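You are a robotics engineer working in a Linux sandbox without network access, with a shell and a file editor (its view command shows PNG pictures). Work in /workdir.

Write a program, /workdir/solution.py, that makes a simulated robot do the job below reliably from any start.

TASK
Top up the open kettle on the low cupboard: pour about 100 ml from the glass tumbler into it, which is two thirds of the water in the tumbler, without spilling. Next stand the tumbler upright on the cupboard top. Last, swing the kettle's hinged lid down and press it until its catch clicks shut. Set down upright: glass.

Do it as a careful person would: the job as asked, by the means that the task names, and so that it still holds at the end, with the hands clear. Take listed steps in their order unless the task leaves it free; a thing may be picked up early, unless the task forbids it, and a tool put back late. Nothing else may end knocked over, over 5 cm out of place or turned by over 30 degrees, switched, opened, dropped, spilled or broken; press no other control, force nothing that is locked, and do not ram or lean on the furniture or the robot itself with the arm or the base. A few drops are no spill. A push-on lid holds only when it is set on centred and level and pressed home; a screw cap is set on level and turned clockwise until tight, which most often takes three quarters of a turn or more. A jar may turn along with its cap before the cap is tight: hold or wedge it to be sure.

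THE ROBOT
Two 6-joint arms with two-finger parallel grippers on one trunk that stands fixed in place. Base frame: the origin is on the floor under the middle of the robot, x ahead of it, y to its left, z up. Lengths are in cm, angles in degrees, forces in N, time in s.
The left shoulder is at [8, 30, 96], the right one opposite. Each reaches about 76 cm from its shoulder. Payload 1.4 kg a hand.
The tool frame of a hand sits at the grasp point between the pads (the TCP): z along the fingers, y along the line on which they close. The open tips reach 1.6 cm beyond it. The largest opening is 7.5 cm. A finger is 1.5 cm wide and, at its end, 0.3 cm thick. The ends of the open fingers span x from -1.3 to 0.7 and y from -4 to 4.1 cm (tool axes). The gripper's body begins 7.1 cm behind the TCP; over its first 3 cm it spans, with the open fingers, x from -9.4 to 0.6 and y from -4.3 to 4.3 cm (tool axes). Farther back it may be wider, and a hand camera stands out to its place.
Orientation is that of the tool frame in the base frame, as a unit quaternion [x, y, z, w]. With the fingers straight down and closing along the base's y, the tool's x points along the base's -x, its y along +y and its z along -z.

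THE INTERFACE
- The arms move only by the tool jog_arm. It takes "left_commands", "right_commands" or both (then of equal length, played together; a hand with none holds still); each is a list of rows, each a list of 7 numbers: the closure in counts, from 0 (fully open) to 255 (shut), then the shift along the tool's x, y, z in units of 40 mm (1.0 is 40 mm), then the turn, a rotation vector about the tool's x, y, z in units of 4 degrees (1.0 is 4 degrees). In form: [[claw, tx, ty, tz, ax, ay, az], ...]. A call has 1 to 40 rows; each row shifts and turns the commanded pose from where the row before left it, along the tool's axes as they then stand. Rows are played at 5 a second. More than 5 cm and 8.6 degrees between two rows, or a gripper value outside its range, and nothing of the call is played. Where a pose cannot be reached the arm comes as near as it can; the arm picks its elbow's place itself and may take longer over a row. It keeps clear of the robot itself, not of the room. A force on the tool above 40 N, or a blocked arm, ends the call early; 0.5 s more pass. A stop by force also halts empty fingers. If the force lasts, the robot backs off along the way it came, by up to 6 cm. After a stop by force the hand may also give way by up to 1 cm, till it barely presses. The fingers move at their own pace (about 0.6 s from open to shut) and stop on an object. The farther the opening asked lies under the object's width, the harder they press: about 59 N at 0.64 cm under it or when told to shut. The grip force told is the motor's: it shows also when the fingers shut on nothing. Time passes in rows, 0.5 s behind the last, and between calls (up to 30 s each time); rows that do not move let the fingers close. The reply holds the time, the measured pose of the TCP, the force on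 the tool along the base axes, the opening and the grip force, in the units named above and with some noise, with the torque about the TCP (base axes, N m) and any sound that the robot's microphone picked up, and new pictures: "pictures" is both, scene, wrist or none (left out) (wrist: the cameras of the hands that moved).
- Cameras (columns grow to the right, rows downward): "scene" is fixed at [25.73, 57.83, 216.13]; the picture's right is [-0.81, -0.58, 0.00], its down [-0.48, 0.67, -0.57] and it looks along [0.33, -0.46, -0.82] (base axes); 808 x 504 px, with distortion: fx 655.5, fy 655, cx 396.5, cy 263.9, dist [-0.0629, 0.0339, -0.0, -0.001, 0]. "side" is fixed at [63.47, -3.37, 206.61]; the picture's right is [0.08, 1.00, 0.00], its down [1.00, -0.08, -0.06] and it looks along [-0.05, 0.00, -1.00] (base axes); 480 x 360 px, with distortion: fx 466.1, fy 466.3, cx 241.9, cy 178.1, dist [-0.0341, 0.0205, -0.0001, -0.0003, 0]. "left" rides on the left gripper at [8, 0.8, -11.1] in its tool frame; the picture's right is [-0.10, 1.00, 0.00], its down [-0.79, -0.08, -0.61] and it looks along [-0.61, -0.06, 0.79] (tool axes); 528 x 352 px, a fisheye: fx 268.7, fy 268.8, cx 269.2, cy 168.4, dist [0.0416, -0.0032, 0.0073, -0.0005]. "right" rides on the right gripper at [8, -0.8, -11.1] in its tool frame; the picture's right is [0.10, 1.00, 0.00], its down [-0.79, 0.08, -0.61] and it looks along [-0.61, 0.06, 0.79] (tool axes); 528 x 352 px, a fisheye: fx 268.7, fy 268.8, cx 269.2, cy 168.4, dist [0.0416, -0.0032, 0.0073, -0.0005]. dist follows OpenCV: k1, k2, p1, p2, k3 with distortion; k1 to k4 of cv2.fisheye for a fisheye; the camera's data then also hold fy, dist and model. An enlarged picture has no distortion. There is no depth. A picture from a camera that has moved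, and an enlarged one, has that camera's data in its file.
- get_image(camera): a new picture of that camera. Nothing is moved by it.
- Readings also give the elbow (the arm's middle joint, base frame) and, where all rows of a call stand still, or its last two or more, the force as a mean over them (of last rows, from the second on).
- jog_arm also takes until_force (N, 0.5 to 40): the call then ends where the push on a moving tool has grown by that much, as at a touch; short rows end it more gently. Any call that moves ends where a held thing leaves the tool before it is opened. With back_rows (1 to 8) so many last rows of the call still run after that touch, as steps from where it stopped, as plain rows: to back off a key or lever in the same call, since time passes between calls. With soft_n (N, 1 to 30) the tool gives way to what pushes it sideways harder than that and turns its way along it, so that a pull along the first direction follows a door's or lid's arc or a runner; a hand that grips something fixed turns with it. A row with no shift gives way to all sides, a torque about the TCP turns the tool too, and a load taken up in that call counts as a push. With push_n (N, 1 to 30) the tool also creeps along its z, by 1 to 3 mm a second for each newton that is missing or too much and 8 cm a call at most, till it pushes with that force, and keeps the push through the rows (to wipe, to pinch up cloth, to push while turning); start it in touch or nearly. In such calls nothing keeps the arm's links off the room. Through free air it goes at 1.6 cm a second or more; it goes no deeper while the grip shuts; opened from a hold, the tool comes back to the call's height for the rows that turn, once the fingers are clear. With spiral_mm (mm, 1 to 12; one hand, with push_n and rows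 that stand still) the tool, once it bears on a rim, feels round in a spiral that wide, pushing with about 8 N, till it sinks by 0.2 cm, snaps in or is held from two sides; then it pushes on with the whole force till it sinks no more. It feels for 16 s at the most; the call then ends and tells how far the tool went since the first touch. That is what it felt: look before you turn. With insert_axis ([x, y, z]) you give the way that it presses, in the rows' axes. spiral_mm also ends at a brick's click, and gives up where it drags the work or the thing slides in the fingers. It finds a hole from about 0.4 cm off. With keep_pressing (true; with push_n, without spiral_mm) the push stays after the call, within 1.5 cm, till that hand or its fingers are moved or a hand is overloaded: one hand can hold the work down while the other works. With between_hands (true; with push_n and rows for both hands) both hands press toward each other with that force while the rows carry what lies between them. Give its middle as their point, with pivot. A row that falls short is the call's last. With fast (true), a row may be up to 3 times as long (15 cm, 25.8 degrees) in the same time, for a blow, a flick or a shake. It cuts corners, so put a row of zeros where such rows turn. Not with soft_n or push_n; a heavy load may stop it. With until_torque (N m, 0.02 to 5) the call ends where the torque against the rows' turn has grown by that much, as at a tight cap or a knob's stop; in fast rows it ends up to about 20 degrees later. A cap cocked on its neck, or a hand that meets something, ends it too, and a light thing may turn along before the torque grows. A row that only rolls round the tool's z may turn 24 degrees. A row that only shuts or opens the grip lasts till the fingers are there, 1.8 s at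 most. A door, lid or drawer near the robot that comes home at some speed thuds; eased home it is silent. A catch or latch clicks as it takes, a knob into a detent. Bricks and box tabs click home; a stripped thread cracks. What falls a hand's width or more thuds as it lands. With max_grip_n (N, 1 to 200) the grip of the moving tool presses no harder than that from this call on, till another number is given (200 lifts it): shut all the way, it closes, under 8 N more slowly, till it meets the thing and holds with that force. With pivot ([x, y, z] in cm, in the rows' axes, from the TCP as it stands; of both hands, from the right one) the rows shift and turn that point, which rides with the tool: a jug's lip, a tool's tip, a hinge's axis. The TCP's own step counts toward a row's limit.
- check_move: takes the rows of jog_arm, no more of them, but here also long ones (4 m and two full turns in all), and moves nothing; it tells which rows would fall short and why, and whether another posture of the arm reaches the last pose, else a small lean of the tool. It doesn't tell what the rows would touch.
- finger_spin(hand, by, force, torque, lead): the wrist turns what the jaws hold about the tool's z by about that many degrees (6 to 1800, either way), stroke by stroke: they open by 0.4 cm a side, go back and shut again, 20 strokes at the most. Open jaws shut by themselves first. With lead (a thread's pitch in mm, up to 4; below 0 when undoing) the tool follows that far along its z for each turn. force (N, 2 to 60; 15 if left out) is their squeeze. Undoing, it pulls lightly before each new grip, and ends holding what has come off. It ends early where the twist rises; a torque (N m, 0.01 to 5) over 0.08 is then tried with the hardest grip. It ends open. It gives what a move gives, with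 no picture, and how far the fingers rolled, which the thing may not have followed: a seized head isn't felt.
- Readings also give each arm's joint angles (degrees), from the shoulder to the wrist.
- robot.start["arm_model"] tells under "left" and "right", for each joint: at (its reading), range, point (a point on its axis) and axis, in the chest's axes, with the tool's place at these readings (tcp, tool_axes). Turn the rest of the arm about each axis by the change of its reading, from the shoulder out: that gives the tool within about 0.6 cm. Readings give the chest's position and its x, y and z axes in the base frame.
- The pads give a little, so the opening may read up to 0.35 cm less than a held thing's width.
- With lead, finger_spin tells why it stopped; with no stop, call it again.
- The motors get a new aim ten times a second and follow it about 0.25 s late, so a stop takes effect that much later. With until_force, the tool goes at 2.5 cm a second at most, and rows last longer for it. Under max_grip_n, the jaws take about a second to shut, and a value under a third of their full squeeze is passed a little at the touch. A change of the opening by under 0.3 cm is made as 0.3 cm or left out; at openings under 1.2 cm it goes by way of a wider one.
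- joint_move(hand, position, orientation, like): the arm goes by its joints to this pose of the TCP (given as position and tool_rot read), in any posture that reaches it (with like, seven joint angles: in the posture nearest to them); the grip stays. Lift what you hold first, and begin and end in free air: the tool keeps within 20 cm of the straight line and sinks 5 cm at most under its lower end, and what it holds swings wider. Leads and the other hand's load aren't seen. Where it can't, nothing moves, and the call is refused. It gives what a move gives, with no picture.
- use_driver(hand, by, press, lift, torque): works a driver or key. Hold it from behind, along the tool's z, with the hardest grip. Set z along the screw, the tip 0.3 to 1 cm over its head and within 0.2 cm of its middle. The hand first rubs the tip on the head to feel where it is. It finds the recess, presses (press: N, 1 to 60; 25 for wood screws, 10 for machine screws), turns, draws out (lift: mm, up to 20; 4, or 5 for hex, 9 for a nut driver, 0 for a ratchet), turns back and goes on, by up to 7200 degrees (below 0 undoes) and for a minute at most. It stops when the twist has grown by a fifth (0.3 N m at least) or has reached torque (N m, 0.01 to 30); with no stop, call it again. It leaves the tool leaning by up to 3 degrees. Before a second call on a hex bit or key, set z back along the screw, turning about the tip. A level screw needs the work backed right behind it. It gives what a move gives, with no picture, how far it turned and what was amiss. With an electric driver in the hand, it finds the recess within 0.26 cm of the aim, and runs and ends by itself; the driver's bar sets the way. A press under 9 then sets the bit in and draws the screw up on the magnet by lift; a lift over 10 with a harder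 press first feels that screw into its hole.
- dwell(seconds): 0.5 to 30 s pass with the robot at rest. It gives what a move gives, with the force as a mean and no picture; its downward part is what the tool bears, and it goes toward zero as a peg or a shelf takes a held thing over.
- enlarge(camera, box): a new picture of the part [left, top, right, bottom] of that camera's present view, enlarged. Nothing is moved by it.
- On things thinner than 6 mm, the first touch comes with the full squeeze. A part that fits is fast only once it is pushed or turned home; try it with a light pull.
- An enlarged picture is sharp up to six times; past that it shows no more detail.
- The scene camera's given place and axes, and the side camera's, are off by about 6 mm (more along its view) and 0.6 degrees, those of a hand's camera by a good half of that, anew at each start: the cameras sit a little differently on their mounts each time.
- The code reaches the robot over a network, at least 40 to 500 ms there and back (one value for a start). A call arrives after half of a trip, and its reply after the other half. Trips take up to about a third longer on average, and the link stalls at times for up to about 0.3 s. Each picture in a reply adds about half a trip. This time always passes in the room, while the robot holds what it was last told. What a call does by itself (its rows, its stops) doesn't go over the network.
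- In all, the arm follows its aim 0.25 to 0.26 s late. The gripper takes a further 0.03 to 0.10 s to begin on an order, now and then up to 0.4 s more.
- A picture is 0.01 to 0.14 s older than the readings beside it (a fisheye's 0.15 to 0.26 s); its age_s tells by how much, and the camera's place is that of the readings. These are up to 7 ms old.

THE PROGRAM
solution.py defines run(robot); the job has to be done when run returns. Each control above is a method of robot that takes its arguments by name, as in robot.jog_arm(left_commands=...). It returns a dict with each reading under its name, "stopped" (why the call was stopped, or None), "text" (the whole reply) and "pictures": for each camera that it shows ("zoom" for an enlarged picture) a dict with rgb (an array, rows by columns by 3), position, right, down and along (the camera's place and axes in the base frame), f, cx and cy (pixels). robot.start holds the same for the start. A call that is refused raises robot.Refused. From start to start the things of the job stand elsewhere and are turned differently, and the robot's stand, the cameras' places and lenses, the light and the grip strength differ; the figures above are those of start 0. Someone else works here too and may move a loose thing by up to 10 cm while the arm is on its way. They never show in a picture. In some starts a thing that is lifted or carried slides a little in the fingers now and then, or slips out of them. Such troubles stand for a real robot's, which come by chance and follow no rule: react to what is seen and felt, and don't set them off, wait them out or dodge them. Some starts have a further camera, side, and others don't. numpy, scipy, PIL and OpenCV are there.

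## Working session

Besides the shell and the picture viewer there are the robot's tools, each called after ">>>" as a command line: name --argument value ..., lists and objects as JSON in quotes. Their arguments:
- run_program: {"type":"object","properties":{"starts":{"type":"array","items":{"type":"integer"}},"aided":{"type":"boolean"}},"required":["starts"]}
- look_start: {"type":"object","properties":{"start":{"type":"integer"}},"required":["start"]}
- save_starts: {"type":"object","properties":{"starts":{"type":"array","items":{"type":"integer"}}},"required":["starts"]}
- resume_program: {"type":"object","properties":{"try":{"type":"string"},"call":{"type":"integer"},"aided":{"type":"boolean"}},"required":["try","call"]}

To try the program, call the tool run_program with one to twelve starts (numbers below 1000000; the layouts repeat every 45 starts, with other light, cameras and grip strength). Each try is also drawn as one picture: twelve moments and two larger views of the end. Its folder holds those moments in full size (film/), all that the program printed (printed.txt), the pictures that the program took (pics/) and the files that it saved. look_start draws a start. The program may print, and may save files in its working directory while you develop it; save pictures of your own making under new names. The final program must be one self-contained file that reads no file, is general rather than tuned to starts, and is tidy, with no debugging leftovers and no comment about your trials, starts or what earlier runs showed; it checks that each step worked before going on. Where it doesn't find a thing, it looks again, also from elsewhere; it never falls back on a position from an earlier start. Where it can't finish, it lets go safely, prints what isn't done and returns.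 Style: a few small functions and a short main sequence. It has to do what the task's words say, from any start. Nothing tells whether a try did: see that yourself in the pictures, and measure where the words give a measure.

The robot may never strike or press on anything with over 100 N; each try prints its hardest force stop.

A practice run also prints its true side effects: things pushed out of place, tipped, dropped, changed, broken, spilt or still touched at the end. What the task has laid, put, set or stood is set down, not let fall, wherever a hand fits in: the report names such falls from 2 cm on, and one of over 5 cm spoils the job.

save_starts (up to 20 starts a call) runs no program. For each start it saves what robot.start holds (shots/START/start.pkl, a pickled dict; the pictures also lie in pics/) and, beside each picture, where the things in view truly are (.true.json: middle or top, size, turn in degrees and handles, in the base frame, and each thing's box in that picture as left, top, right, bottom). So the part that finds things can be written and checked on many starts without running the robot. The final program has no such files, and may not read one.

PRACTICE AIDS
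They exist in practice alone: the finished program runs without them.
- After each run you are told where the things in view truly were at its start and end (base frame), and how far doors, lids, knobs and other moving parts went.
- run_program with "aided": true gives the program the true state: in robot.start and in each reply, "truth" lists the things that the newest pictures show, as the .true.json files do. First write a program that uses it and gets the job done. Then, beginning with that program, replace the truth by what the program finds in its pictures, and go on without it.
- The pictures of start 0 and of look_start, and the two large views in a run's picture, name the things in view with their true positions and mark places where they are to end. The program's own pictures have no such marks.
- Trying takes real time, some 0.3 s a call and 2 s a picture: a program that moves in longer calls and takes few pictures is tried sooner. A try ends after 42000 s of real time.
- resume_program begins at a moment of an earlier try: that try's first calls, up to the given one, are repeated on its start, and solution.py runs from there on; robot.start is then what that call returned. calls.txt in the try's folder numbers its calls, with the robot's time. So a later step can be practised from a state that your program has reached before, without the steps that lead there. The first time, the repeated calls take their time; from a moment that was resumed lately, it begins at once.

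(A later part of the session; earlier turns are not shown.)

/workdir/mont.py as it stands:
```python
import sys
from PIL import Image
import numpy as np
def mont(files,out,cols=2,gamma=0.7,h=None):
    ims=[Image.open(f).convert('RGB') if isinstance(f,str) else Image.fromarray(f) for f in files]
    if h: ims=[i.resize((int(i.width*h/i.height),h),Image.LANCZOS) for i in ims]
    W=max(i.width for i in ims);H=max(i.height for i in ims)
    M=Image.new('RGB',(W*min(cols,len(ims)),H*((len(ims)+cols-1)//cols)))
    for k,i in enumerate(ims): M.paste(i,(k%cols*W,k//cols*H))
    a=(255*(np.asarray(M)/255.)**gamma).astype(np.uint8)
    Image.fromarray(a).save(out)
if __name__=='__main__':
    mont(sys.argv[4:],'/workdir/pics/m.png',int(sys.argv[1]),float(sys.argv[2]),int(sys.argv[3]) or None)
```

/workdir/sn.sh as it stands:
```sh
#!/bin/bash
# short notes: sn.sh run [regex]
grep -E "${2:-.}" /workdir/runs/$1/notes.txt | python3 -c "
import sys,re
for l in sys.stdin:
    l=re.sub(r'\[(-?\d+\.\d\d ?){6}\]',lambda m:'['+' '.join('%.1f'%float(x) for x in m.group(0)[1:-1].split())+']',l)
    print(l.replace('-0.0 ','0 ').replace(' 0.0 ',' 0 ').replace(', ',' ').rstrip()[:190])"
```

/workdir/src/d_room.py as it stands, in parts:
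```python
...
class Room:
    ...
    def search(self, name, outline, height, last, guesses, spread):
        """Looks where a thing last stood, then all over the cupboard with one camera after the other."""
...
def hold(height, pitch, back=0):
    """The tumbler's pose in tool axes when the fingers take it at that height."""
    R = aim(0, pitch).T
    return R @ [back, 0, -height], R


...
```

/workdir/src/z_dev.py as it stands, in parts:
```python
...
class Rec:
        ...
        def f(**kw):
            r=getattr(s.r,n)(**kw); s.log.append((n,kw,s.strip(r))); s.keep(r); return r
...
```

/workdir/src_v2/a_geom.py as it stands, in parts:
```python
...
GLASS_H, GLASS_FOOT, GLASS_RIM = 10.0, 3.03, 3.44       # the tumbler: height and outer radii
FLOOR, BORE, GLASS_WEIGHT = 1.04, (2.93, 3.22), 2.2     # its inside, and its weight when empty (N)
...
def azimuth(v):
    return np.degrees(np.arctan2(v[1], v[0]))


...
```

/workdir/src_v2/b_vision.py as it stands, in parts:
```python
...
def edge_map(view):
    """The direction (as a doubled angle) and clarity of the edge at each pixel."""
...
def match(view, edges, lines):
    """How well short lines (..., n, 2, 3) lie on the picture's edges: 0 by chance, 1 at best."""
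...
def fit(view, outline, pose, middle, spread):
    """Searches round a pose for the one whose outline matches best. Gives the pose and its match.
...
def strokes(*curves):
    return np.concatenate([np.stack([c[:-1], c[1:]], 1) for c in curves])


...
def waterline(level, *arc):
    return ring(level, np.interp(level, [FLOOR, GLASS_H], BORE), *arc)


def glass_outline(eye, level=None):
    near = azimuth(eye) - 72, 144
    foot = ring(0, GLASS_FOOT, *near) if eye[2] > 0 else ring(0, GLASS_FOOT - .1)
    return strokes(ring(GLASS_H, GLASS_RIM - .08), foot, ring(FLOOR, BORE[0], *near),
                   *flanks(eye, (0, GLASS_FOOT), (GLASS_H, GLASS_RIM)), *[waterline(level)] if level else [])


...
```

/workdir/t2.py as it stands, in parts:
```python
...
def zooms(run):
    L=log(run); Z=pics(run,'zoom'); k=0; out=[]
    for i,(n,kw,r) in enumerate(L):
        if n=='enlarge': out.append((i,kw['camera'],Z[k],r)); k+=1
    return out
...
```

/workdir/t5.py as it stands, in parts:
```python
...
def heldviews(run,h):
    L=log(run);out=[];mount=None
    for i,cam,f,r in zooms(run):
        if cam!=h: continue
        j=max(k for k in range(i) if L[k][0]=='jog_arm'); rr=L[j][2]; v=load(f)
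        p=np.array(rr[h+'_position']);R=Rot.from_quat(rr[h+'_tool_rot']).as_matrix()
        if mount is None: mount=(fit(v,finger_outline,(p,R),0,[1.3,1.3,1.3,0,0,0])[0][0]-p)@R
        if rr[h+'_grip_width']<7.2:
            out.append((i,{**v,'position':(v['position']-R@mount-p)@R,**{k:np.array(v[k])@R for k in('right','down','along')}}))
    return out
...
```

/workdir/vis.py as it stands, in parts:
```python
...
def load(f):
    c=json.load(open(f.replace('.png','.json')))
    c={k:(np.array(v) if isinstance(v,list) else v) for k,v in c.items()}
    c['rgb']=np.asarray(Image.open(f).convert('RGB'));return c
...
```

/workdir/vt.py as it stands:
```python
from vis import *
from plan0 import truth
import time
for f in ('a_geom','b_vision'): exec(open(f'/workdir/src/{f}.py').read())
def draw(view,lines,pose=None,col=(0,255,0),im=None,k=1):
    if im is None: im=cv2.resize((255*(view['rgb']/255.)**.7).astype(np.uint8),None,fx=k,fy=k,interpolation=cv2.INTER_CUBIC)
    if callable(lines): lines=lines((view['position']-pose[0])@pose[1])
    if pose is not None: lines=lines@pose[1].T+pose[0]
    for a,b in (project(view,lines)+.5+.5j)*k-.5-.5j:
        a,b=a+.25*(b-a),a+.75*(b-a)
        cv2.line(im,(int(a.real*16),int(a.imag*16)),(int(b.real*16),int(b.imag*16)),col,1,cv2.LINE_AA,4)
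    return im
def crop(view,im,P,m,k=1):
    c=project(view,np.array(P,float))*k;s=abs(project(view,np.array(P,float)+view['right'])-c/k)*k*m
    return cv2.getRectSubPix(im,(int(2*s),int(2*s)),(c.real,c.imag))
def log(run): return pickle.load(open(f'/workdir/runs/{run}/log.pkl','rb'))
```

```bash
cd /workdir; ./sn.sh 025_start23 "room|poured|held|look right|still|rdy|go|up |way|end lee" | sed 's/ trim \[[^]]*\]//; s/true None None//' | cut -c1-130; for s in 3 4 8 16 19; do ./sn.sh 025_start$s "poured|end lee|way|AGAIN" | tr '\n' '|'; ./sn.sh 025_start$s still | tail -1; done; cat flow.py
```

```text
12 room [61.30 9.14 80.00] 5.58 128.66
16 still 0.71 [-0.01 -0.01 0.00]
19 still 0.72 [-0.13 -0.01 0.00]
28 held 0.48 0.00 [0.11 0.10 -0.37] [-0.12 0.76 0.21]
35 room [59.51 7.64 80.00] 5.98 140.26
38 look right 0.44 [-0.75 0.30 0.43] [-3.64 -2.25]
39 still 0.78 [-0.03 0.02 0.00]
44 look right 0.35 [1.03 -0.14 0.47] [2.82 -0.11]
45 still 0.77 [-0.02 0.01 0.00]
49 look right 0.37 [-0.10 -0.12 0.13] [1.81 0.34]
59 held 0.47 0.00 [-0.03 0.04 -0.43] [0.00 0.56 0.24]
60 way 60 70 [-2.50 0.00 4.50]
62 held 0.45 0.00 [0.01 -0.04 -0.03] [-0.00 -0.26 -0.46]
63 rdy r t 141.10 miss [0.3 0.1 0.1 -0.8 -0.4 0.0] est [63.72 -23.33 108.97] 35.43  w 6.41
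64 look right 0.37 [0.28 -0.12 0.22] [-0.15 0.88]
65 held 0.40 0.00 [-0.02 -0.02 0.04] [0.00 -0.18 0.31]
66 rdy r t 146.70 miss [0.3 0 0.1 -0.8 -0.4 0.2] est [64.05 -23.30 106.27] 35.34  w 6.41
67 look right 0.35 [-0.38 -0.19 0.00] [-2.26 -0.48]
68 held 0.40 0.00 [-0.01 -0.05 -0.04] [-0.00 0.11 -0.79]
71 still 0.44 [0.01 -0.25 0.00]
71 go36.0 r t 157.90 miss [0.1 0 -0.1 -0.2 -0.1 -0.1] est [63.69 -23.52 106.31] 35.85  w 6.41
71 end lee [2.17] 7.04
73 up r t 168.80 miss [-0.1 -0.1 -0.1 0.5 0 0.1] est [63.53 -24.27 108.68] 0.54  w 6.38
74 held 0.46 -0.37 [0.05 0.09 0.02] [-0.00 -0.27 0.78]
76 held 0.46 0.00 [-0.02 -0.03 0.03] [0.00 -0.07 -0.07]
84 room [60.47 7.49 80.00] 1.54 13.77
84 poured 122.82 of 136.59 aim 95.53
88 look right 0.67 [0.16 0.17 -0.36] [3.06 0.20]
33 way 60 120 [-2.50 0.00 4.50]|45 end lee [2.25] 5.44|58 poured 106.20 of 157.37 aim 102.46|45 still 0.51 [0.03 -0.11 0.00]
33 way 60 60 [-2.50 0.00 4.50]|43 end lee [2.23] 7.93|55 poured 99.75 of 158.28 aim 102.76|43 still 0.31 [0.06 -0.01 0.00]
56 way 60 70 [-2.50 0.00 4.50]|66 end lee [2.27] 2.90|78 poured 104.51 of 157.37 aim 102.46|66 still 0.59 [0.03 -0.00 0.00]
60 way 60 80 [-2.50 1.00 4.50]|71 end lee [0.68] 1.18|83 poured 108.44 of 161.91 aim 103.97|71 still 0.52 [0.02 0.03 0.00]
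61 way 60 120 [-2.50 2.00 3.50]|76 end lee [0.34] 3.92|89 poured 103.06 of 157.37 aim 102.46|76 still 0.69 [0.02 -0.06 0.00]
from vt import *
from scipy.optimize import least_squares
TT=np.arange(10,89.);VS=np.array([water_ml(GLASS_H,t) for t in TT])
def sim(V,start,end,hold,c,p,rate=20,back=28):
    t1=(end-start)/rate;th0=start
    for t in np.arange(0,t1+hold+2,.01):
        th=np.interp(t,[0,t1,t1+hold,t1+hold+2],[start,end,end,end-2*back])
        area=np.pi*3.07**2/np.cos(np.radians(min(th,66)))*(1 if th<66 else 1-(th-66)/60)
        h=max(V-np.interp(th,TT,VS),0)/area; V-=c*h**p*.01
    return V
D=[(155,35,66,2.1,84),(154.7,35,75,.7,55.2),(151,37,76,1.9,37.6)]
if __name__=='__main__':
  for p in (1.5,2):
    r=least_squares(lambda x:[sim(*d[:4],x[0],p)-d[4] for d in D],[50]);c=r.x[0];print(p,c,r.fun.round(1))
    for V in (140,155,170,75):
        print(V,[(e,h,round(sim(V,tilt_keeping(V)-12,e,h,c,p))) for e,h in((72,.6),(74,.6),(76,.6),(78,.6),(72,1.2),(74,1.2))])
  print([(k,round(tilt_keeping(k),1)) for k in(43,50,53,57,63)])
```

```bash
cd /workdir && python3 - <<'E'
from t2 import *
from mont import mont
fs=[]
for run in ('025_start23','025_start4'):
    Z=[z for z in zooms(run) if z[1]=='scene']
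    N=[l.split()[0] for l in open(f'runs/{run}/notes.txt') if 'search tumbler' in l]
    D={z[0]:z[2] for z in Z}
    fs+=[D[int(N[1])],D[int(N[-1])]]
mont(fs,'pics/m.png',4,.7,380)
E
```

```text
(no output)
```

View /workdir/pics/m.png

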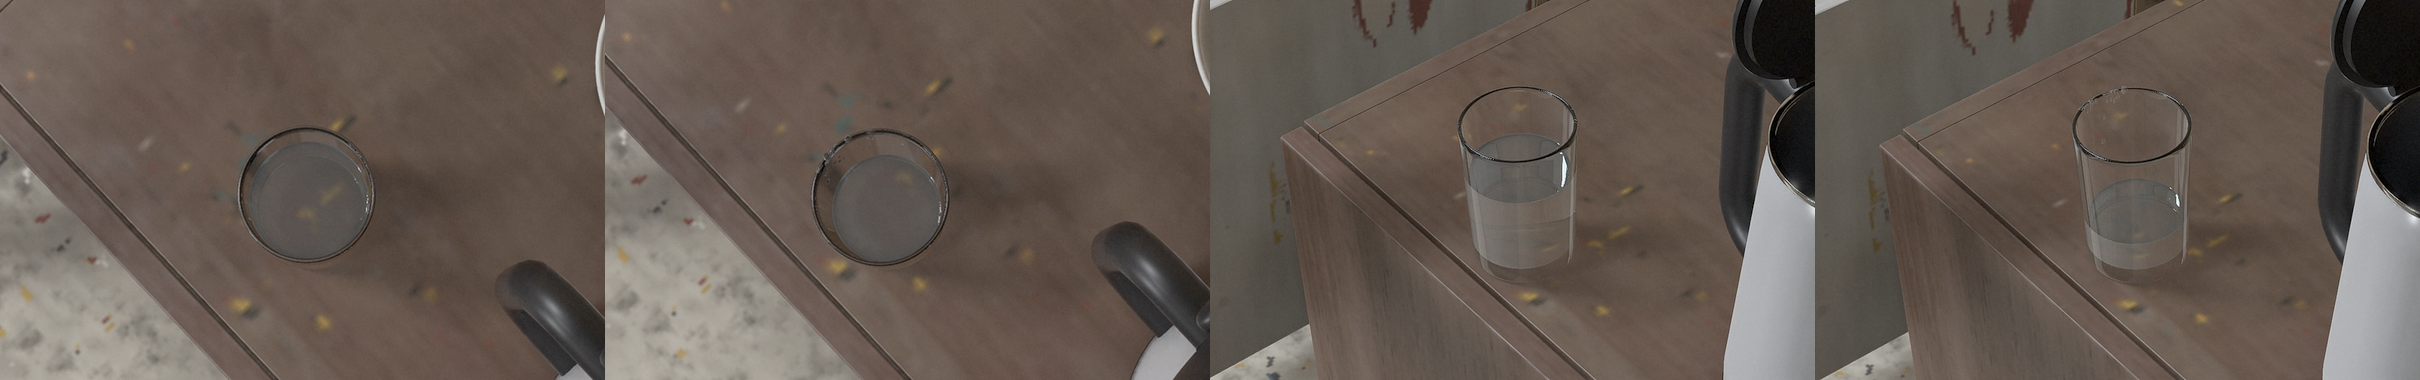

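```bash
cd /workdir; python3 - <<'E'
from t5 import *
from mont import mont
ims=[]
for run in ('025_start23','025_start4','025_start16'):
    V=heldviews(run,'right')
    ims+=[V[k][1]['rgb'] for k in (0,1,-2,-1)]
mont(ims,'pics/m.png',4,.7,340)
E
```

```text
(no output)
```

View /workdir/pics/m.png

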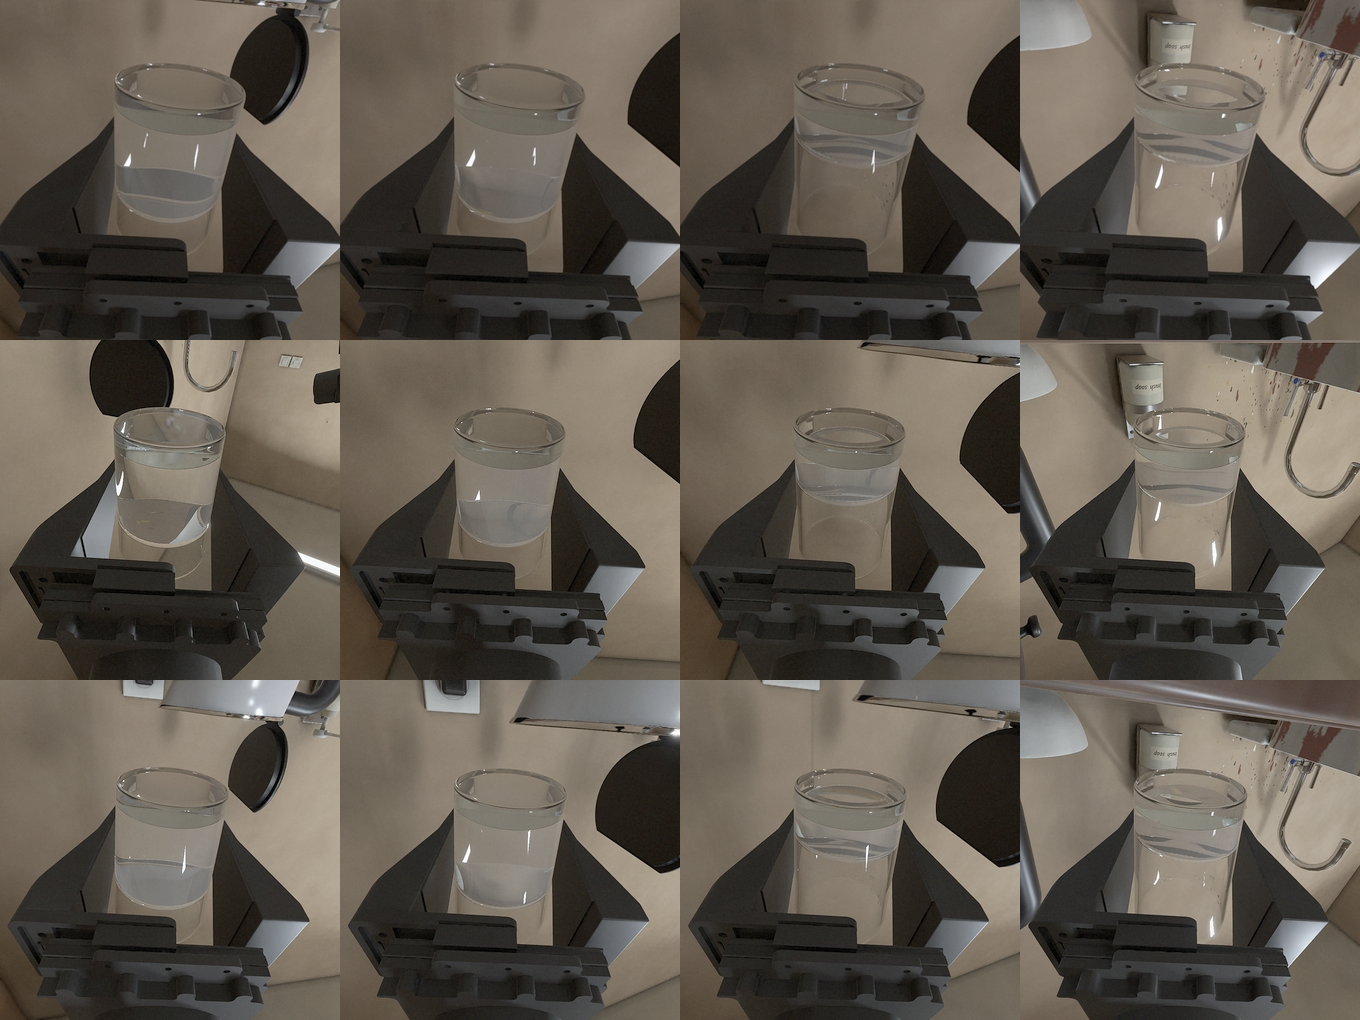

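```bash
cd /workdir && cat > t6.py <<'E'
from t5 import *
def near_level(v,g):
    edges=cv2.GaussianBlur(edge_map(v),(0,0),1); levels=np.arange(FLOOR+.4,GLASS_H-1.2,.03)
    eye=(v['position']-g[0])@g[1]
    sc=match(v,edges,g[0]+np.array([strokes(waterline(l,azimuth(eye)-60,120)) for l in levels])@g[1].T)
    k=np.argmax(sc); other=sc[abs(levels-levels[k])>.4].max()
    return levels[k],sc[k],other
def one(run):
    V=heldviews(run,'right');held=hold(3.5,0,.2);o=[]
    for k,(i,v) in enumerate(V):
        if k not in (0,1,len(V)-2,len(V)-1): continue
        held,s=max((fit(v,glass_outline,held,3,sh*np.array([1.2,1.2,1.5,4,10,0])) for sh in(.15,1)),key=lambda f:f[1])
        l,a,b=near_level(v,held); o.append(f"{l:.2f} ({a:.2f}/{b:.2f})")
    sc=[l.split()[-2] for l in open(f'runs/{run}/notes.txt') if ' room ' in l]
    return run[-7:]+' '+' '.join(o)+' scene '+' '.join(sc)
if __name__=='__main__': print('\n'.join(Pool(2).map(one,sys.argv[1:])))
E
python3 t6.py 024_start2 024_start24 024_start14 $(ls runs | grep ^025)
```

```text
_start2 6.63 (0.52/0.25) 6.63 (0.56/0.25) 2.25 (0.32/0.28) 2.61 (0.31/0.24) scene 6.56 6.44 2.68
start24 6.45 (0.82/0.50) 6.45 (0.74/0.54) 2.73 (0.48/0.25) 2.67 (0.55/0.35) scene 6.56 6.64 2.88
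start14 6.63 (0.73/0.28) 6.81 (0.70/0.32) 3.06 (0.46/0.31) 3.09 (0.35/0.27) scene 6.48 6.58 3.12
start16 6.51 (0.75/0.39) 6.33 (0.57/0.29) 2.55 (0.48/0.39) 2.73 (0.52/0.34) scene 6.66 7.26 2.98
start19 6.75 (0.69/0.34) 6.81 (0.63/0.45) 3.12 (0.51/0.27) 3.21 (0.42/0.26) scene 6.54 6.52 3.00
start23 6.57 (0.69/0.43) 6.54 (0.70/0.49) 2.70 (0.51/0.29) 2.70 (0.39/0.28) scene 5.58 5.98 1.54
_start3 6.69 (0.72/0.34) 6.69 (0.76/0.43) 2.88 (0.49/0.37) 5.61 (0.26/0.20) scene 6.54 2.90
_start4 6.63 (0.80/0.50) 6.57 (0.73/0.31) 3.24 (0.62/0.36) 3.12 (0.44/0.22) scene 6.58 3.16
_start8 6.81 (0.74/0.24) 6.99 (0.76/0.22) 3.06 (0.46/0.30) 2.82 (0.54/0.24) scene 6.50 6.76 2.96
```

```bash
cd /workdir && cat > t7.py <<'E'
from t5 import *
import re
LV=np.arange(FLOOR+.4,GLASS_H-1.2,.03)
def curves(v,g):
    edges=cv2.GaussianBlur(edge_map(v),(0,0),1); eye=(v['position']-g[0])@g[1]
    return [match(v,edges,g[0]+np.array([strokes(waterline(l,azimuth(eye)+s,120)) for l in LV])@g[1].T) for s in(-60,120)]
def one(run):
    Z={z[0]:z for z in zooms(run)};N=[l.split() for l in open(f'runs/{run}/notes.txt')];out=[];phase=0
    V=dict(heldviews(run,'right'));held=hold(3.5,0,.2);G=None;tilted=False
    for n in N:
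        i=int(n[0]);txt=' '.join(n)
        if n[1].startswith('go'): phase=1;tilted=False
        if n[1]=='rdy': tilted=True
        if n[1:3]==['search','tumbler']:
            G=np.array([float(x) for x in re.search(r'\[(.*)\]',txt).group(1).split()]);v=load(Z[i][2])
            g,s=fit(v,glass_outline,(G,np.eye(3)),5,[4,4,0,0,0,0]); out.append((phase,'scene',s,curves(v,g)));g0=(G,np.eye(3))
        elif n[1]=='look' and i in Z and not tilted and phase==0:
            v=load(Z[i][2]);g0,s=fit(v,lambda e:glass_outline(e,6.55),(g0[0],np.eye(3)),5,[4.5,4.5,3,6,6,0]); out.append((phase,n[2],s,curves(v,g0)))
        elif n[1]=='held' and i in V and not tilted:
            held,s=max((fit(V[i],glass_outline,held,3,sh*np.array([1.2,1.2,1.5,4,10,0])) for sh in(.15,1)),key=lambda f:f[1]); out.append((phase,'held',s,curves(V[i],held)))
    return run,out
if __name__=='__main__':
    pickle.dump(Pool(2).map(one,sys.argv[1:]),open('/tmp/lv.pkl','wb'))
E
python3 t7.py 024_start2 024_start24 024_start14 $(ls runs | grep ^025) && cat > t8.py <<'E'
import pickle,numpy as np
from scipy.ndimage import gaussian_filter1d as gf
LV=np.arange(1.44,8.8,.03)
for run,out in pickle.load(open('/tmp/lv.pkl','rb')):
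    print(run[-7:],' '.join('%s%.1f/%.1f'%(k[0],LV[np.argmax(c[0])],LV[np.argmax(c[1])]) for ph,k,s,c in out))
    for name,w in(('near',(1,0)),('both',(1,1))):
        print('     ',name,['%.2f'%LV[np.argmax(gf(sum(w[0]*c[0]+w[1]*c[1] for p,k,s,c in out if p==ph and (k!='scene' or sc)),4))] for sc in(1,0) for ph in(0,1)],end='')
    print()
E
python3 t8.py
```

```text
_start2 s6.3/6.7 s6.3/6.7 l6.6/8.8 l5.2/5.6 l5.2/5.6 s6.2/6.6 r7.1/6.5 r6.5/6.5 r6.5/7.5 h6.6/3.2 h6.6/3.2 h2.3/5.8 h2.6/5.6 s2.6/2.9
      near ['6.48', '2.61', '6.54', '8.79']      both ['6.54', '2.73', '6.54', '2.79']
start24 s1.4/6.6 s6.3/6.6 l6.6/8.6 l5.3/5.8 l4.8/5.7 s6.3/6.7 r7.2/6.6 r6.5/6.6 r6.6/1.5 h6.5/3.0 h6.5/3.1 h2.7/1.6 h2.7/1.6 s2.9/3.1
      near ['6.45', '2.82', '6.51', '2.73']      both ['6.51', '2.88', '6.54', '1.44']
start14 s6.3/6.8 s6.2/6.8 l6.6/8.3 l6.5/7.1 l6.5/2.1 s6.3/6.8 r7.1/6.5 r6.6/6.7 r1.5/2.1 h6.6/4.1 h6.8/8.5 h3.1/1.5 h3.1/1.6 s2.9/3.2
      near ['6.51', '2.97', '6.60', '3.03']      both ['6.60', '3.03', '6.60', '1.44']
start16 s8.8/7.0 s8.8/7.1 l6.5/6.5 l5.5/5.9 l5.3/6.6 s8.8/7.1 r6.5/6.5 r6.5/6.7 r6.5/6.6 h6.5/2.6 h6.3/2.9 h2.6/5.5 h2.7/2.6 s8.8/3.3
      near ['6.48', '2.61', '6.51', '2.61']      both ['6.54', '2.61', '6.54', '2.58']
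start19 s6.5/6.5 s6.5/6.6 l6.5/6.6 l6.5/6.5 l6.5/7.3 s6.4/6.6 r6.5/6.4 r6.5/4.8 r6.5/2.5 h6.8/3.1 h6.8/3.1 h3.1/6.6 h3.2/5.5 s3.1/1.8
      near ['6.51', '3.09', '6.54', '3.09']      both ['6.51', '3.06', '6.54', '3.06']
start23 s8.7/6.1 s8.2/8.8 l6.6/8.7 l5.6/5.9 l5.0/5.5 s2.4/6.5 r6.5/6.5 r5.9/1.4 r6.6/2.4 h6.6/2.7 h6.5/2.7 h2.7/4.7 h2.7/4.7 s1.5/8.8
      near ['6.54', '2.64', '6.54', '2.64']      both ['6.54', '2.61', '6.54', '2.61']
_start3 s1.4/1.4 s6.5/6.7 r6.6/6.5 r6.6/2.7 r6.7/1.7 h6.7/3.1 h6.7/2.8 h2.9/1.4 h5.6/3.4 s2.9/2.4
      near ['6.60', '2.85', '6.63', '2.79']      both ['6.60', '2.91', '6.63', '2.94']
_start4 s6.5/6.6 s6.5/6.6 r6.6/6.4 r6.5/7.0 r6.5/6.6 h6.6/2.7 h6.6/2.8 h3.2/2.4 h3.1/6.2 s3.2/3.1
      near ['6.51', '3.18', '6.51', '3.18']      both ['6.54', '3.12', '6.54', '2.82']
_start8 s6.3/6.7 s6.2/6.6 l6.6/6.4 l6.5/7.2 l6.5/2.3 s1.4/6.9 r7.4/6.5 r6.5/6.6 r6.6/1.5 h6.8/3.5 h7.0/5.3 h3.1/1.7 h2.8/1.7 s2.9/3.0
      near ['6.54', '2.91', '6.57', '2.97']      both ['6.57', '2.97', '6.57', '1.59']
```

```bash
cd /workdir && cat src/a_geom.py src/b_vision.py
```

```text
"""Pours 100 ml from the tumbler into the kettle, stands the tumbler down and shuts the kettle's lid.

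The left hand brings the tumbler to the cupboard's front edge. There the right hand can take it low and
level, with its camera hanging in front of the doors, which is the hold that reaches over the kettle.
Lengths are in cm and angles in degrees. A pose is (position, rotation matrix).
"""
from itertools import product

import cv2
import numpy as np
from scipy.spatial.transform import Rotation as Rot

X, Y, UP = np.eye(3)
TOP, DOOR = 80.0, 1.9                                   # the cupboard: height, thickness of its doors
GLASS_H, GLASS_FOOT, GLASS_RIM = 10.0, 3.03, 3.44       # the tumbler: height and outer radii
FLOOR, BORE, GLASS_WEIGHT = 1.04, (2.93, 3.22), 2.2     # its inside, and its weight when empty (N)
RIM_Z, RIM_R = 19.6, 6.0                                # the kettle, whose x axis points to its handle
HINGE, LID_OPEN = np.array([6.2, 0, 19.9]), 82
WANTED_ML = 100
OVER_TILT = 6                                           # past the tilt that would keep the rest, as water takes time to flow
LOW_GRIP = 3.5                                          # how high the pouring hand holds the tumbler
CLOSE_UP = [110, 20, 430, 340]                          # the part of a hand's picture that lies round its fingers


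class Stuck(Exception):
    """A step did not work."""


# ---------------------------------------------------------------- geometry
def rot(axis, deg):
    return Rot.from_rotvec(np.radians(deg) * np.asarray(axis, float)).as_matrix()


def turn_between(R0, R1):
    return Rot.from_matrix(R1 @ R0.T).as_rotvec(degrees=True)


def heading(deg):
    a = np.radians(deg)
    return np.stack([np.cos(a), np.sin(a), 0 * a], -1)


def azimuth(v):
    return np.degrees(np.arctan2(v[1], v[0]))


def aim(az, pitch):
    """Tool axes with the fingers toward az, pitched down, and the jaws level."""
    return rot(UP, az) @ rot(Y, pitch + 90)


def eased(steps):
    return (1 - np.cos(np.linspace(0, np.pi, steps + 1)[1:])) / 2


def between(a, b, shares):
    turn = turn_between(a[1], b[1])
    return [(a[0] + s * (b[0] - a[0]), rot(turn, s) @ a[1]) for s in shares]


def water_ml(level, tilt=0):
    """Water in the tumbler up to a level on its axis or, when it is tilted, on its lower side."""
    z = np.linspace(FLOOR, GLASS_H, 300)
    r = np.interp(z, [FLOOR, GLASS_H], BORE)
    depth = (level - z) / max(np.tan(np.radians(tilt)), 1e-3) - BORE[1]
    half = np.arccos(np.clip(-depth / r, -1, 1))
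    return np.mean(r ** 2 * (half - np.sin(2 * half) / 2)) * (GLASS_H - FLOOR)


def tilt_keeping(ml):
    """The tilt at which the tumbler holds just that much."""
    tilts = np.arange(88, 20, -1)
    return np.interp(ml, [water_ml(GLASS_H, t) for t in tilts], tilts)


def hand_hull(opening):
    """Points on the fingers, body, wrist and camera, in tool axes."""
    pts = []
    for z, back, thick in ((1.6, -.7, .3), (0, -2.1, .7), (-2, -3.9, 1.2), (-4, -5.7, 2.1), (-6, -9.4, 3.4), (-9, -9.4, 3.4)):
        wide = opening / 2 + np.array([0, thick])
        pts += [[x, y, z] for x in np.linspace(back, .8, 5) for y in (*wide, *-wide)]
    pts += [[x, y, z] for x in (-9.4, -4.5, .9) for y in (-4.6, -1.5, 1.5, 4.6) for z in (-7.1, -11.5)]
    for z in (-16, -20, -24):
        pts += list(4.3 * heading(np.arange(0, 360, 60)) + [-4.5, 0, z])
    pts += [[x, y, z] for x in (4, 7, 10) for y in (-2, 2) for z in (-11, -14)]
    return np.array(pts)


OPEN_HAND = hand_hull(7.5)
GLASS_HULL = np.vstack([np.interp(z, [0, GLASS_H], [GLASS_FOOT, GLASS_RIM]) * heading(np.arange(0, 360, 30)) + z * UP
                        for z in np.linspace(0, GLASS_H, 6)])


def both(a, b):
    """Distance from the overlap of two shapes, given the distance from each."""
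    return np.hypot(np.maximum(a, 0), np.maximum(b, 0)) + np.minimum(np.maximum(a, b), 0)


def kettle_gap(pts, kettle, with_lid=True):
    """Least distance of points (..., n, 3) from the kettle."""
    def ball(centre, radius):
        return np.linalg.norm(p - centre, axis=-1) - radius

    p = (pts - kettle[0]) @ kettle[1]
    x, y, z = np.moveaxis(p, -1, 0)
    body = both(np.hypot(x, y) - np.interp(z, [3, RIM_Z], [7.8, RIM_R]), z - RIM_Z)
    handle = both(abs(y) - 1.2, both(abs(x - 10) - 4.1, z - 19.2))
    spout, switch = ball([-6.6, 0, 18.5], 1.4), ball([5.5, -9.6, 2.2], 2.2)
    lid = both(np.hypot(y, z - 26) - RIM_R, abs((p - [5.4, 0, 26]) @ [.99, 0, .14]) - .8)
    knob = ball([7.2, 0, 27.4], 1.4)
    return np.min([body, handle, spout, switch] + [lid, knob] * with_lid, 0).min(-1)


def cupboard_gap(pts, front):
    """Least distance of points (..., n, 3) from the cupboard and its door handles."""
    x, y, z = np.moveaxis(pts - front, -1, 0)
    return np.minimum(both(-DOOR - x, z), both(both(-6.4 - x, abs(y) - 5.6), z + 5)).min(-1)


def linkage(shoulder, p, R):
    """For tool poses: the arm's three pitch joints, their axis, and the reach (cm) that it has to spare."""
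    upper, fore = 26.4, 25.2
    z = R[..., 2]
    wrist = p + R @ [-4.55, 0, -16.55] - shoulder
    out = wrist * [1, 1, 0] / np.hypot(wrist[..., :1], wrist[..., 1:2])
    axis = np.cross(UP, out)

    def leaning(angle):
        return np.sin(angle)[..., None] * out + np.cos(angle)[..., None] * UP

    lean = np.arctan2((z * out).sum(-1), z[..., 2])
    arm = wrist - 2 * out - 7.4 * leaning(lean)
    span = np.linalg.norm(arm, axis=-1)
    bend = np.arccos(np.clip((span ** 2 - upper ** 2 - fore ** 2) / (2 * upper * fore), -1, 1))
    lift = np.arctan2((arm * out).sum(-1), arm[..., 2]) - np.arctan2(fore * np.sin(bend), upper + fore * np.cos(bend))
    pitch = np.degrees(lean - lift - bend) - 13.8
    yaw = np.degrees(np.arcsin(np.clip((z * axis).sum(-1), -1, 1)))
    roll = np.degrees(np.arccos(np.clip((R[..., 0] * leaning(lean + np.pi / 2)).sum(-1), -1, 1)))
    spare = np.min([upper + fore - span, (88 - abs(pitch)) / 5, (80 - abs(yaw)) / 5, (118 - roll) / 5], 0)
    return shoulder + 2 * out + np.array([arm, upper * leaning(lift), 0 * arm]), axis, spare


# ---------------------------------------------------------------- seeing
def project(view, pts):
    """Where a picture shows points: column + i * row."""
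    d = (pts - np.asarray(view["position"])) @ np.array([view["right"], view["down"], view["along"]]).T
    ray = d[..., 0] + 1j * d[..., 1]
    angle = np.minimum(np.arctan2(abs(ray), d[..., 2]), 1.4)
    r = angle if view.get("model") == "fisheye" else np.tan(angle)
    k = view.get("dist", (0, 0))
    return view["cx"] + 1j * view["cy"] + view["f"] * r * (1 + k[0] * r ** 2 + k[1] * r ** 4) * ray / (abs(ray) + 1e-9)


def edge_map(view):
    """The direction (as a doubled angle) and clarity of the edge at each pixel."""
    light = cv2.GaussianBlur(np.log(view["rgb"].astype(np.float32) + 15), (0, 0), 1)
    slope = cv2.Sobel(light, -1, 1, 0) + 1j * cv2.Sobel(light, -1, 0, 1)
    power = (abs(slope) ** 2).mean(-1)
    along = -(slope ** 2).mean(-1) / (power + 8 * np.median(power) + .002)
    return np.dstack([along.real, along.imag]).astype(np.float32)


def match(view, edges, lines):
    """How well short lines (..., n, 2, 3) lie on the picture's edges: 0 by chance, 1 at best."""
    a, b = np.moveaxis(project(view, lines), -1, 0)
    mid = ((a + b) / 2).astype(np.complex64).reshape(-1, a.shape[-1])
    found = cv2.remap(edges, mid.real.copy(), mid.imag.copy(), cv2.INTER_LINEAR).reshape(*a.shape, 2)
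    way = (b - a) ** 2 / (abs(b - a) ** 2 + 1e-9)
    return (found[..., 0] * way.real + found[..., 1] * way.imag).mean(-1)


def fit(view, outline, pose, middle, spread):
    """Searches round a pose for the one whose outline matches best. Gives the pose and its match.

    spread says how far off the pose may be: along the thing's own axes and, about its middle, round them."""
    rng, edges, spread = np.random.default_rng(0), edge_map(view), np.array(spread, float)
    middle = middle * UP
    centre = pose[0] + pose[1] @ middle
    per_cm = abs(project(view, centre + view["right"]) - project(view, centre))

    def posed(change):
        R = pose[1] @ rot(change[..., 3:], 1)
        return centre + change[..., :3] @ pose[1].T - R @ middle, R

    tries, best = rng.uniform(-spread, spread, (3000, 6)), np.zeros(6)
    for blur in np.geomspace(.45, .04, 14):
        p, R = posed(best)
        lines = outline((view["position"] - p) @ R)
        p, R = posed(tries)
        lines = (lines.reshape(-1, 3) @ R.swapaxes(1, 2) + p[:, None]).reshape(len(p), -1, 2, 3)
        score = match(view, cv2.GaussianBlur(edges, (0, 0), max(blur * per_cm, .7)), lines)
        order = np.argsort(.015 * ((tries / (spread + 1e-9)) ** 2).sum(1) - score)[:50]
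        elite, best = tries[order], tries[order[0]]
        a, b, c = elite[rng.integers(50, size=(3, 550))]
        tries = np.vstack([elite, a + rng.random((550, 1)) * (b - c) + .3 * blur * np.minimum(spread, 4) * rng.uniform(-1, 1, a.shape)])
    return posed(best), score[order[0]]


def strokes(*curves):
    return np.concatenate([np.stack([c[:-1], c[1:]], 1) for c in curves])


def ring(z, radius, start=0, sweep=360):
    return radius * heading(start + np.linspace(0, sweep, 1 + round(sweep / 12))) + z * UP


def flanks(eye, low, high):
    """The two sides of a cone between (z, radius) low and high, as seen from the eye."""
    z, r = np.linspace(low, high, 15).T
    slope = (high[1] - low[1]) / (high[0] - low[0])
    half = np.degrees(np.arccos(np.clip((r[0] + slope * (eye[2] - z[0])) / np.hypot(*eye[:2]), -1, 1)))
    return [r[:, None] * heading(azimuth(eye) + way * half) + z[:, None] * UP for way in (-1, 1)]


def waterline(level, *arc):
    return ring(level, np.interp(level, [FLOOR, GLASS_H], BORE), *arc)


def glass_outline(eye, level=None):
    near = azimuth(eye) - 72, 144
    foot = ring(0, GLASS_FOOT, *near) if eye[2] > 0 else ring(0, GLASS_FOOT - .1)
    return strokes(ring(GLASS_H, GLASS_RIM - .08), foot, ring(FLOOR, BORE[0], *near),
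                   *flanks(eye, (0, GLASS_FOOT), (GLASS_H, GLASS_RIM)), *[waterline(level)] if level else [])


def kettle_outline(eye, lid_angle=LID_OPEN):
    turn = np.linspace(-180, 180, 31)
    rim = (RIM_R + 1.8 * np.exp(-((abs(turn) - 180) / 17) ** 2))[:, None] * heading(turn) + RIM_Z * UP
    lid = np.maximum(ring(.1, 5.9) - 6.3 * X, [-10.6, -9, 0]) @ rot(Y, lid_angle).T + HINGE
    grip = np.array([[7.5, 9, 10.2, 11.8, 12.5, 12.6, 12.7, 12.8, 12.9, 12.3, 10.9, 8.5], [0] * 12,
                     [18.1, 18.1, 18.1, 17.4, 15.7, 13, 11, 9, 6.6, 5.3, 4.7, 4.7]]).T
    beside = np.cross(np.gradient(grip, axis=0), grip - eye)
    beside *= 1.1 / np.linalg.norm(beside, axis=1, keepdims=True)
    return strokes(rim, lid, grip + beside, grip - beside, ring(1.75, 7.85, azimuth(eye) - 84, 168),
                   *flanks(eye, (3, 7.85), (18, 6.2)))


def cupboard_outline(eye):
    """The top, the doors and their handles, from the middle of the top's front edge."""
    ends = [((0, 0, 0), (0, 40, 0)), ((-DOOR, 0, 0), (-DOOR, 40, 0)), ((-DOOR, 40, 0), (30, 40, 0)),
            ((-DOOR, 0, 0), (-DOOR, 0, -20)), ((-DOOR, 40, 0), (-DOOR, 40, -20)), ((-5.6, 4.6, -5), (-5.6, 4.6, -20))]
    half = strokes(*[np.linspace(a, b, 16) for a, b in ends])
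    return np.vstack([half, half * [1, -1, 1]])


def finger_outline(eye):
    inner = np.linspace([-1.2, 3.75, .9], [-4.2, 3.75, -3.8], 12)
    outer = np.linspace([[.5, 4.1, .7], [.5, 4.9, -2.1]], [[.5, 4.9, -2.1], [.5, 6.3, -5.3]], 8, axis=1)
    half = strokes(inner, *outer)
    return np.vstack([half, half * [1, -1, 1]])


def water_level(view, glass):
    """The height of the water in a standing tumbler, from the far and the near side of its waterline."""
    edges, levels = cv2.GaussianBlur(edge_map(view), (0, 0), 1), np.arange(FLOOR + .5, GLASS_H - 1.5, .04)
    toward = azimuth(view["position"] - glass)
    far, near = (match(view, edges, glass + [strokes(waterline(level, toward + side, 96)) for level in levels]) for side in (132, -48))
    pairs = (far[:, None] + near) * (abs(levels[:, None] - levels - .25) < .5)
    return levels[list(np.unravel_index(np.argmax(pairs), pairs.shape))].mean()


def zoom(robot, camera, view, centre, size):
    """An enlarged picture of a box in the room, or None where the camera's view does not hold it."""
    at = project(view, centre + np.array(list(product((-.5, .5), repeat=3))) * size)
    height, width = view["rgb"].shape[:2]
    box = np.clip([at.real.min(), at.imag.min(), at.real.max(), at.imag.max()], 0, [width - 1, height - 1] * 2)
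    if min(box[2:] - box[:2]) < 30:
        return None
    return robot.enlarge(camera=camera, box=[int(b) for b in box])["pictures"]["zoom"]
```

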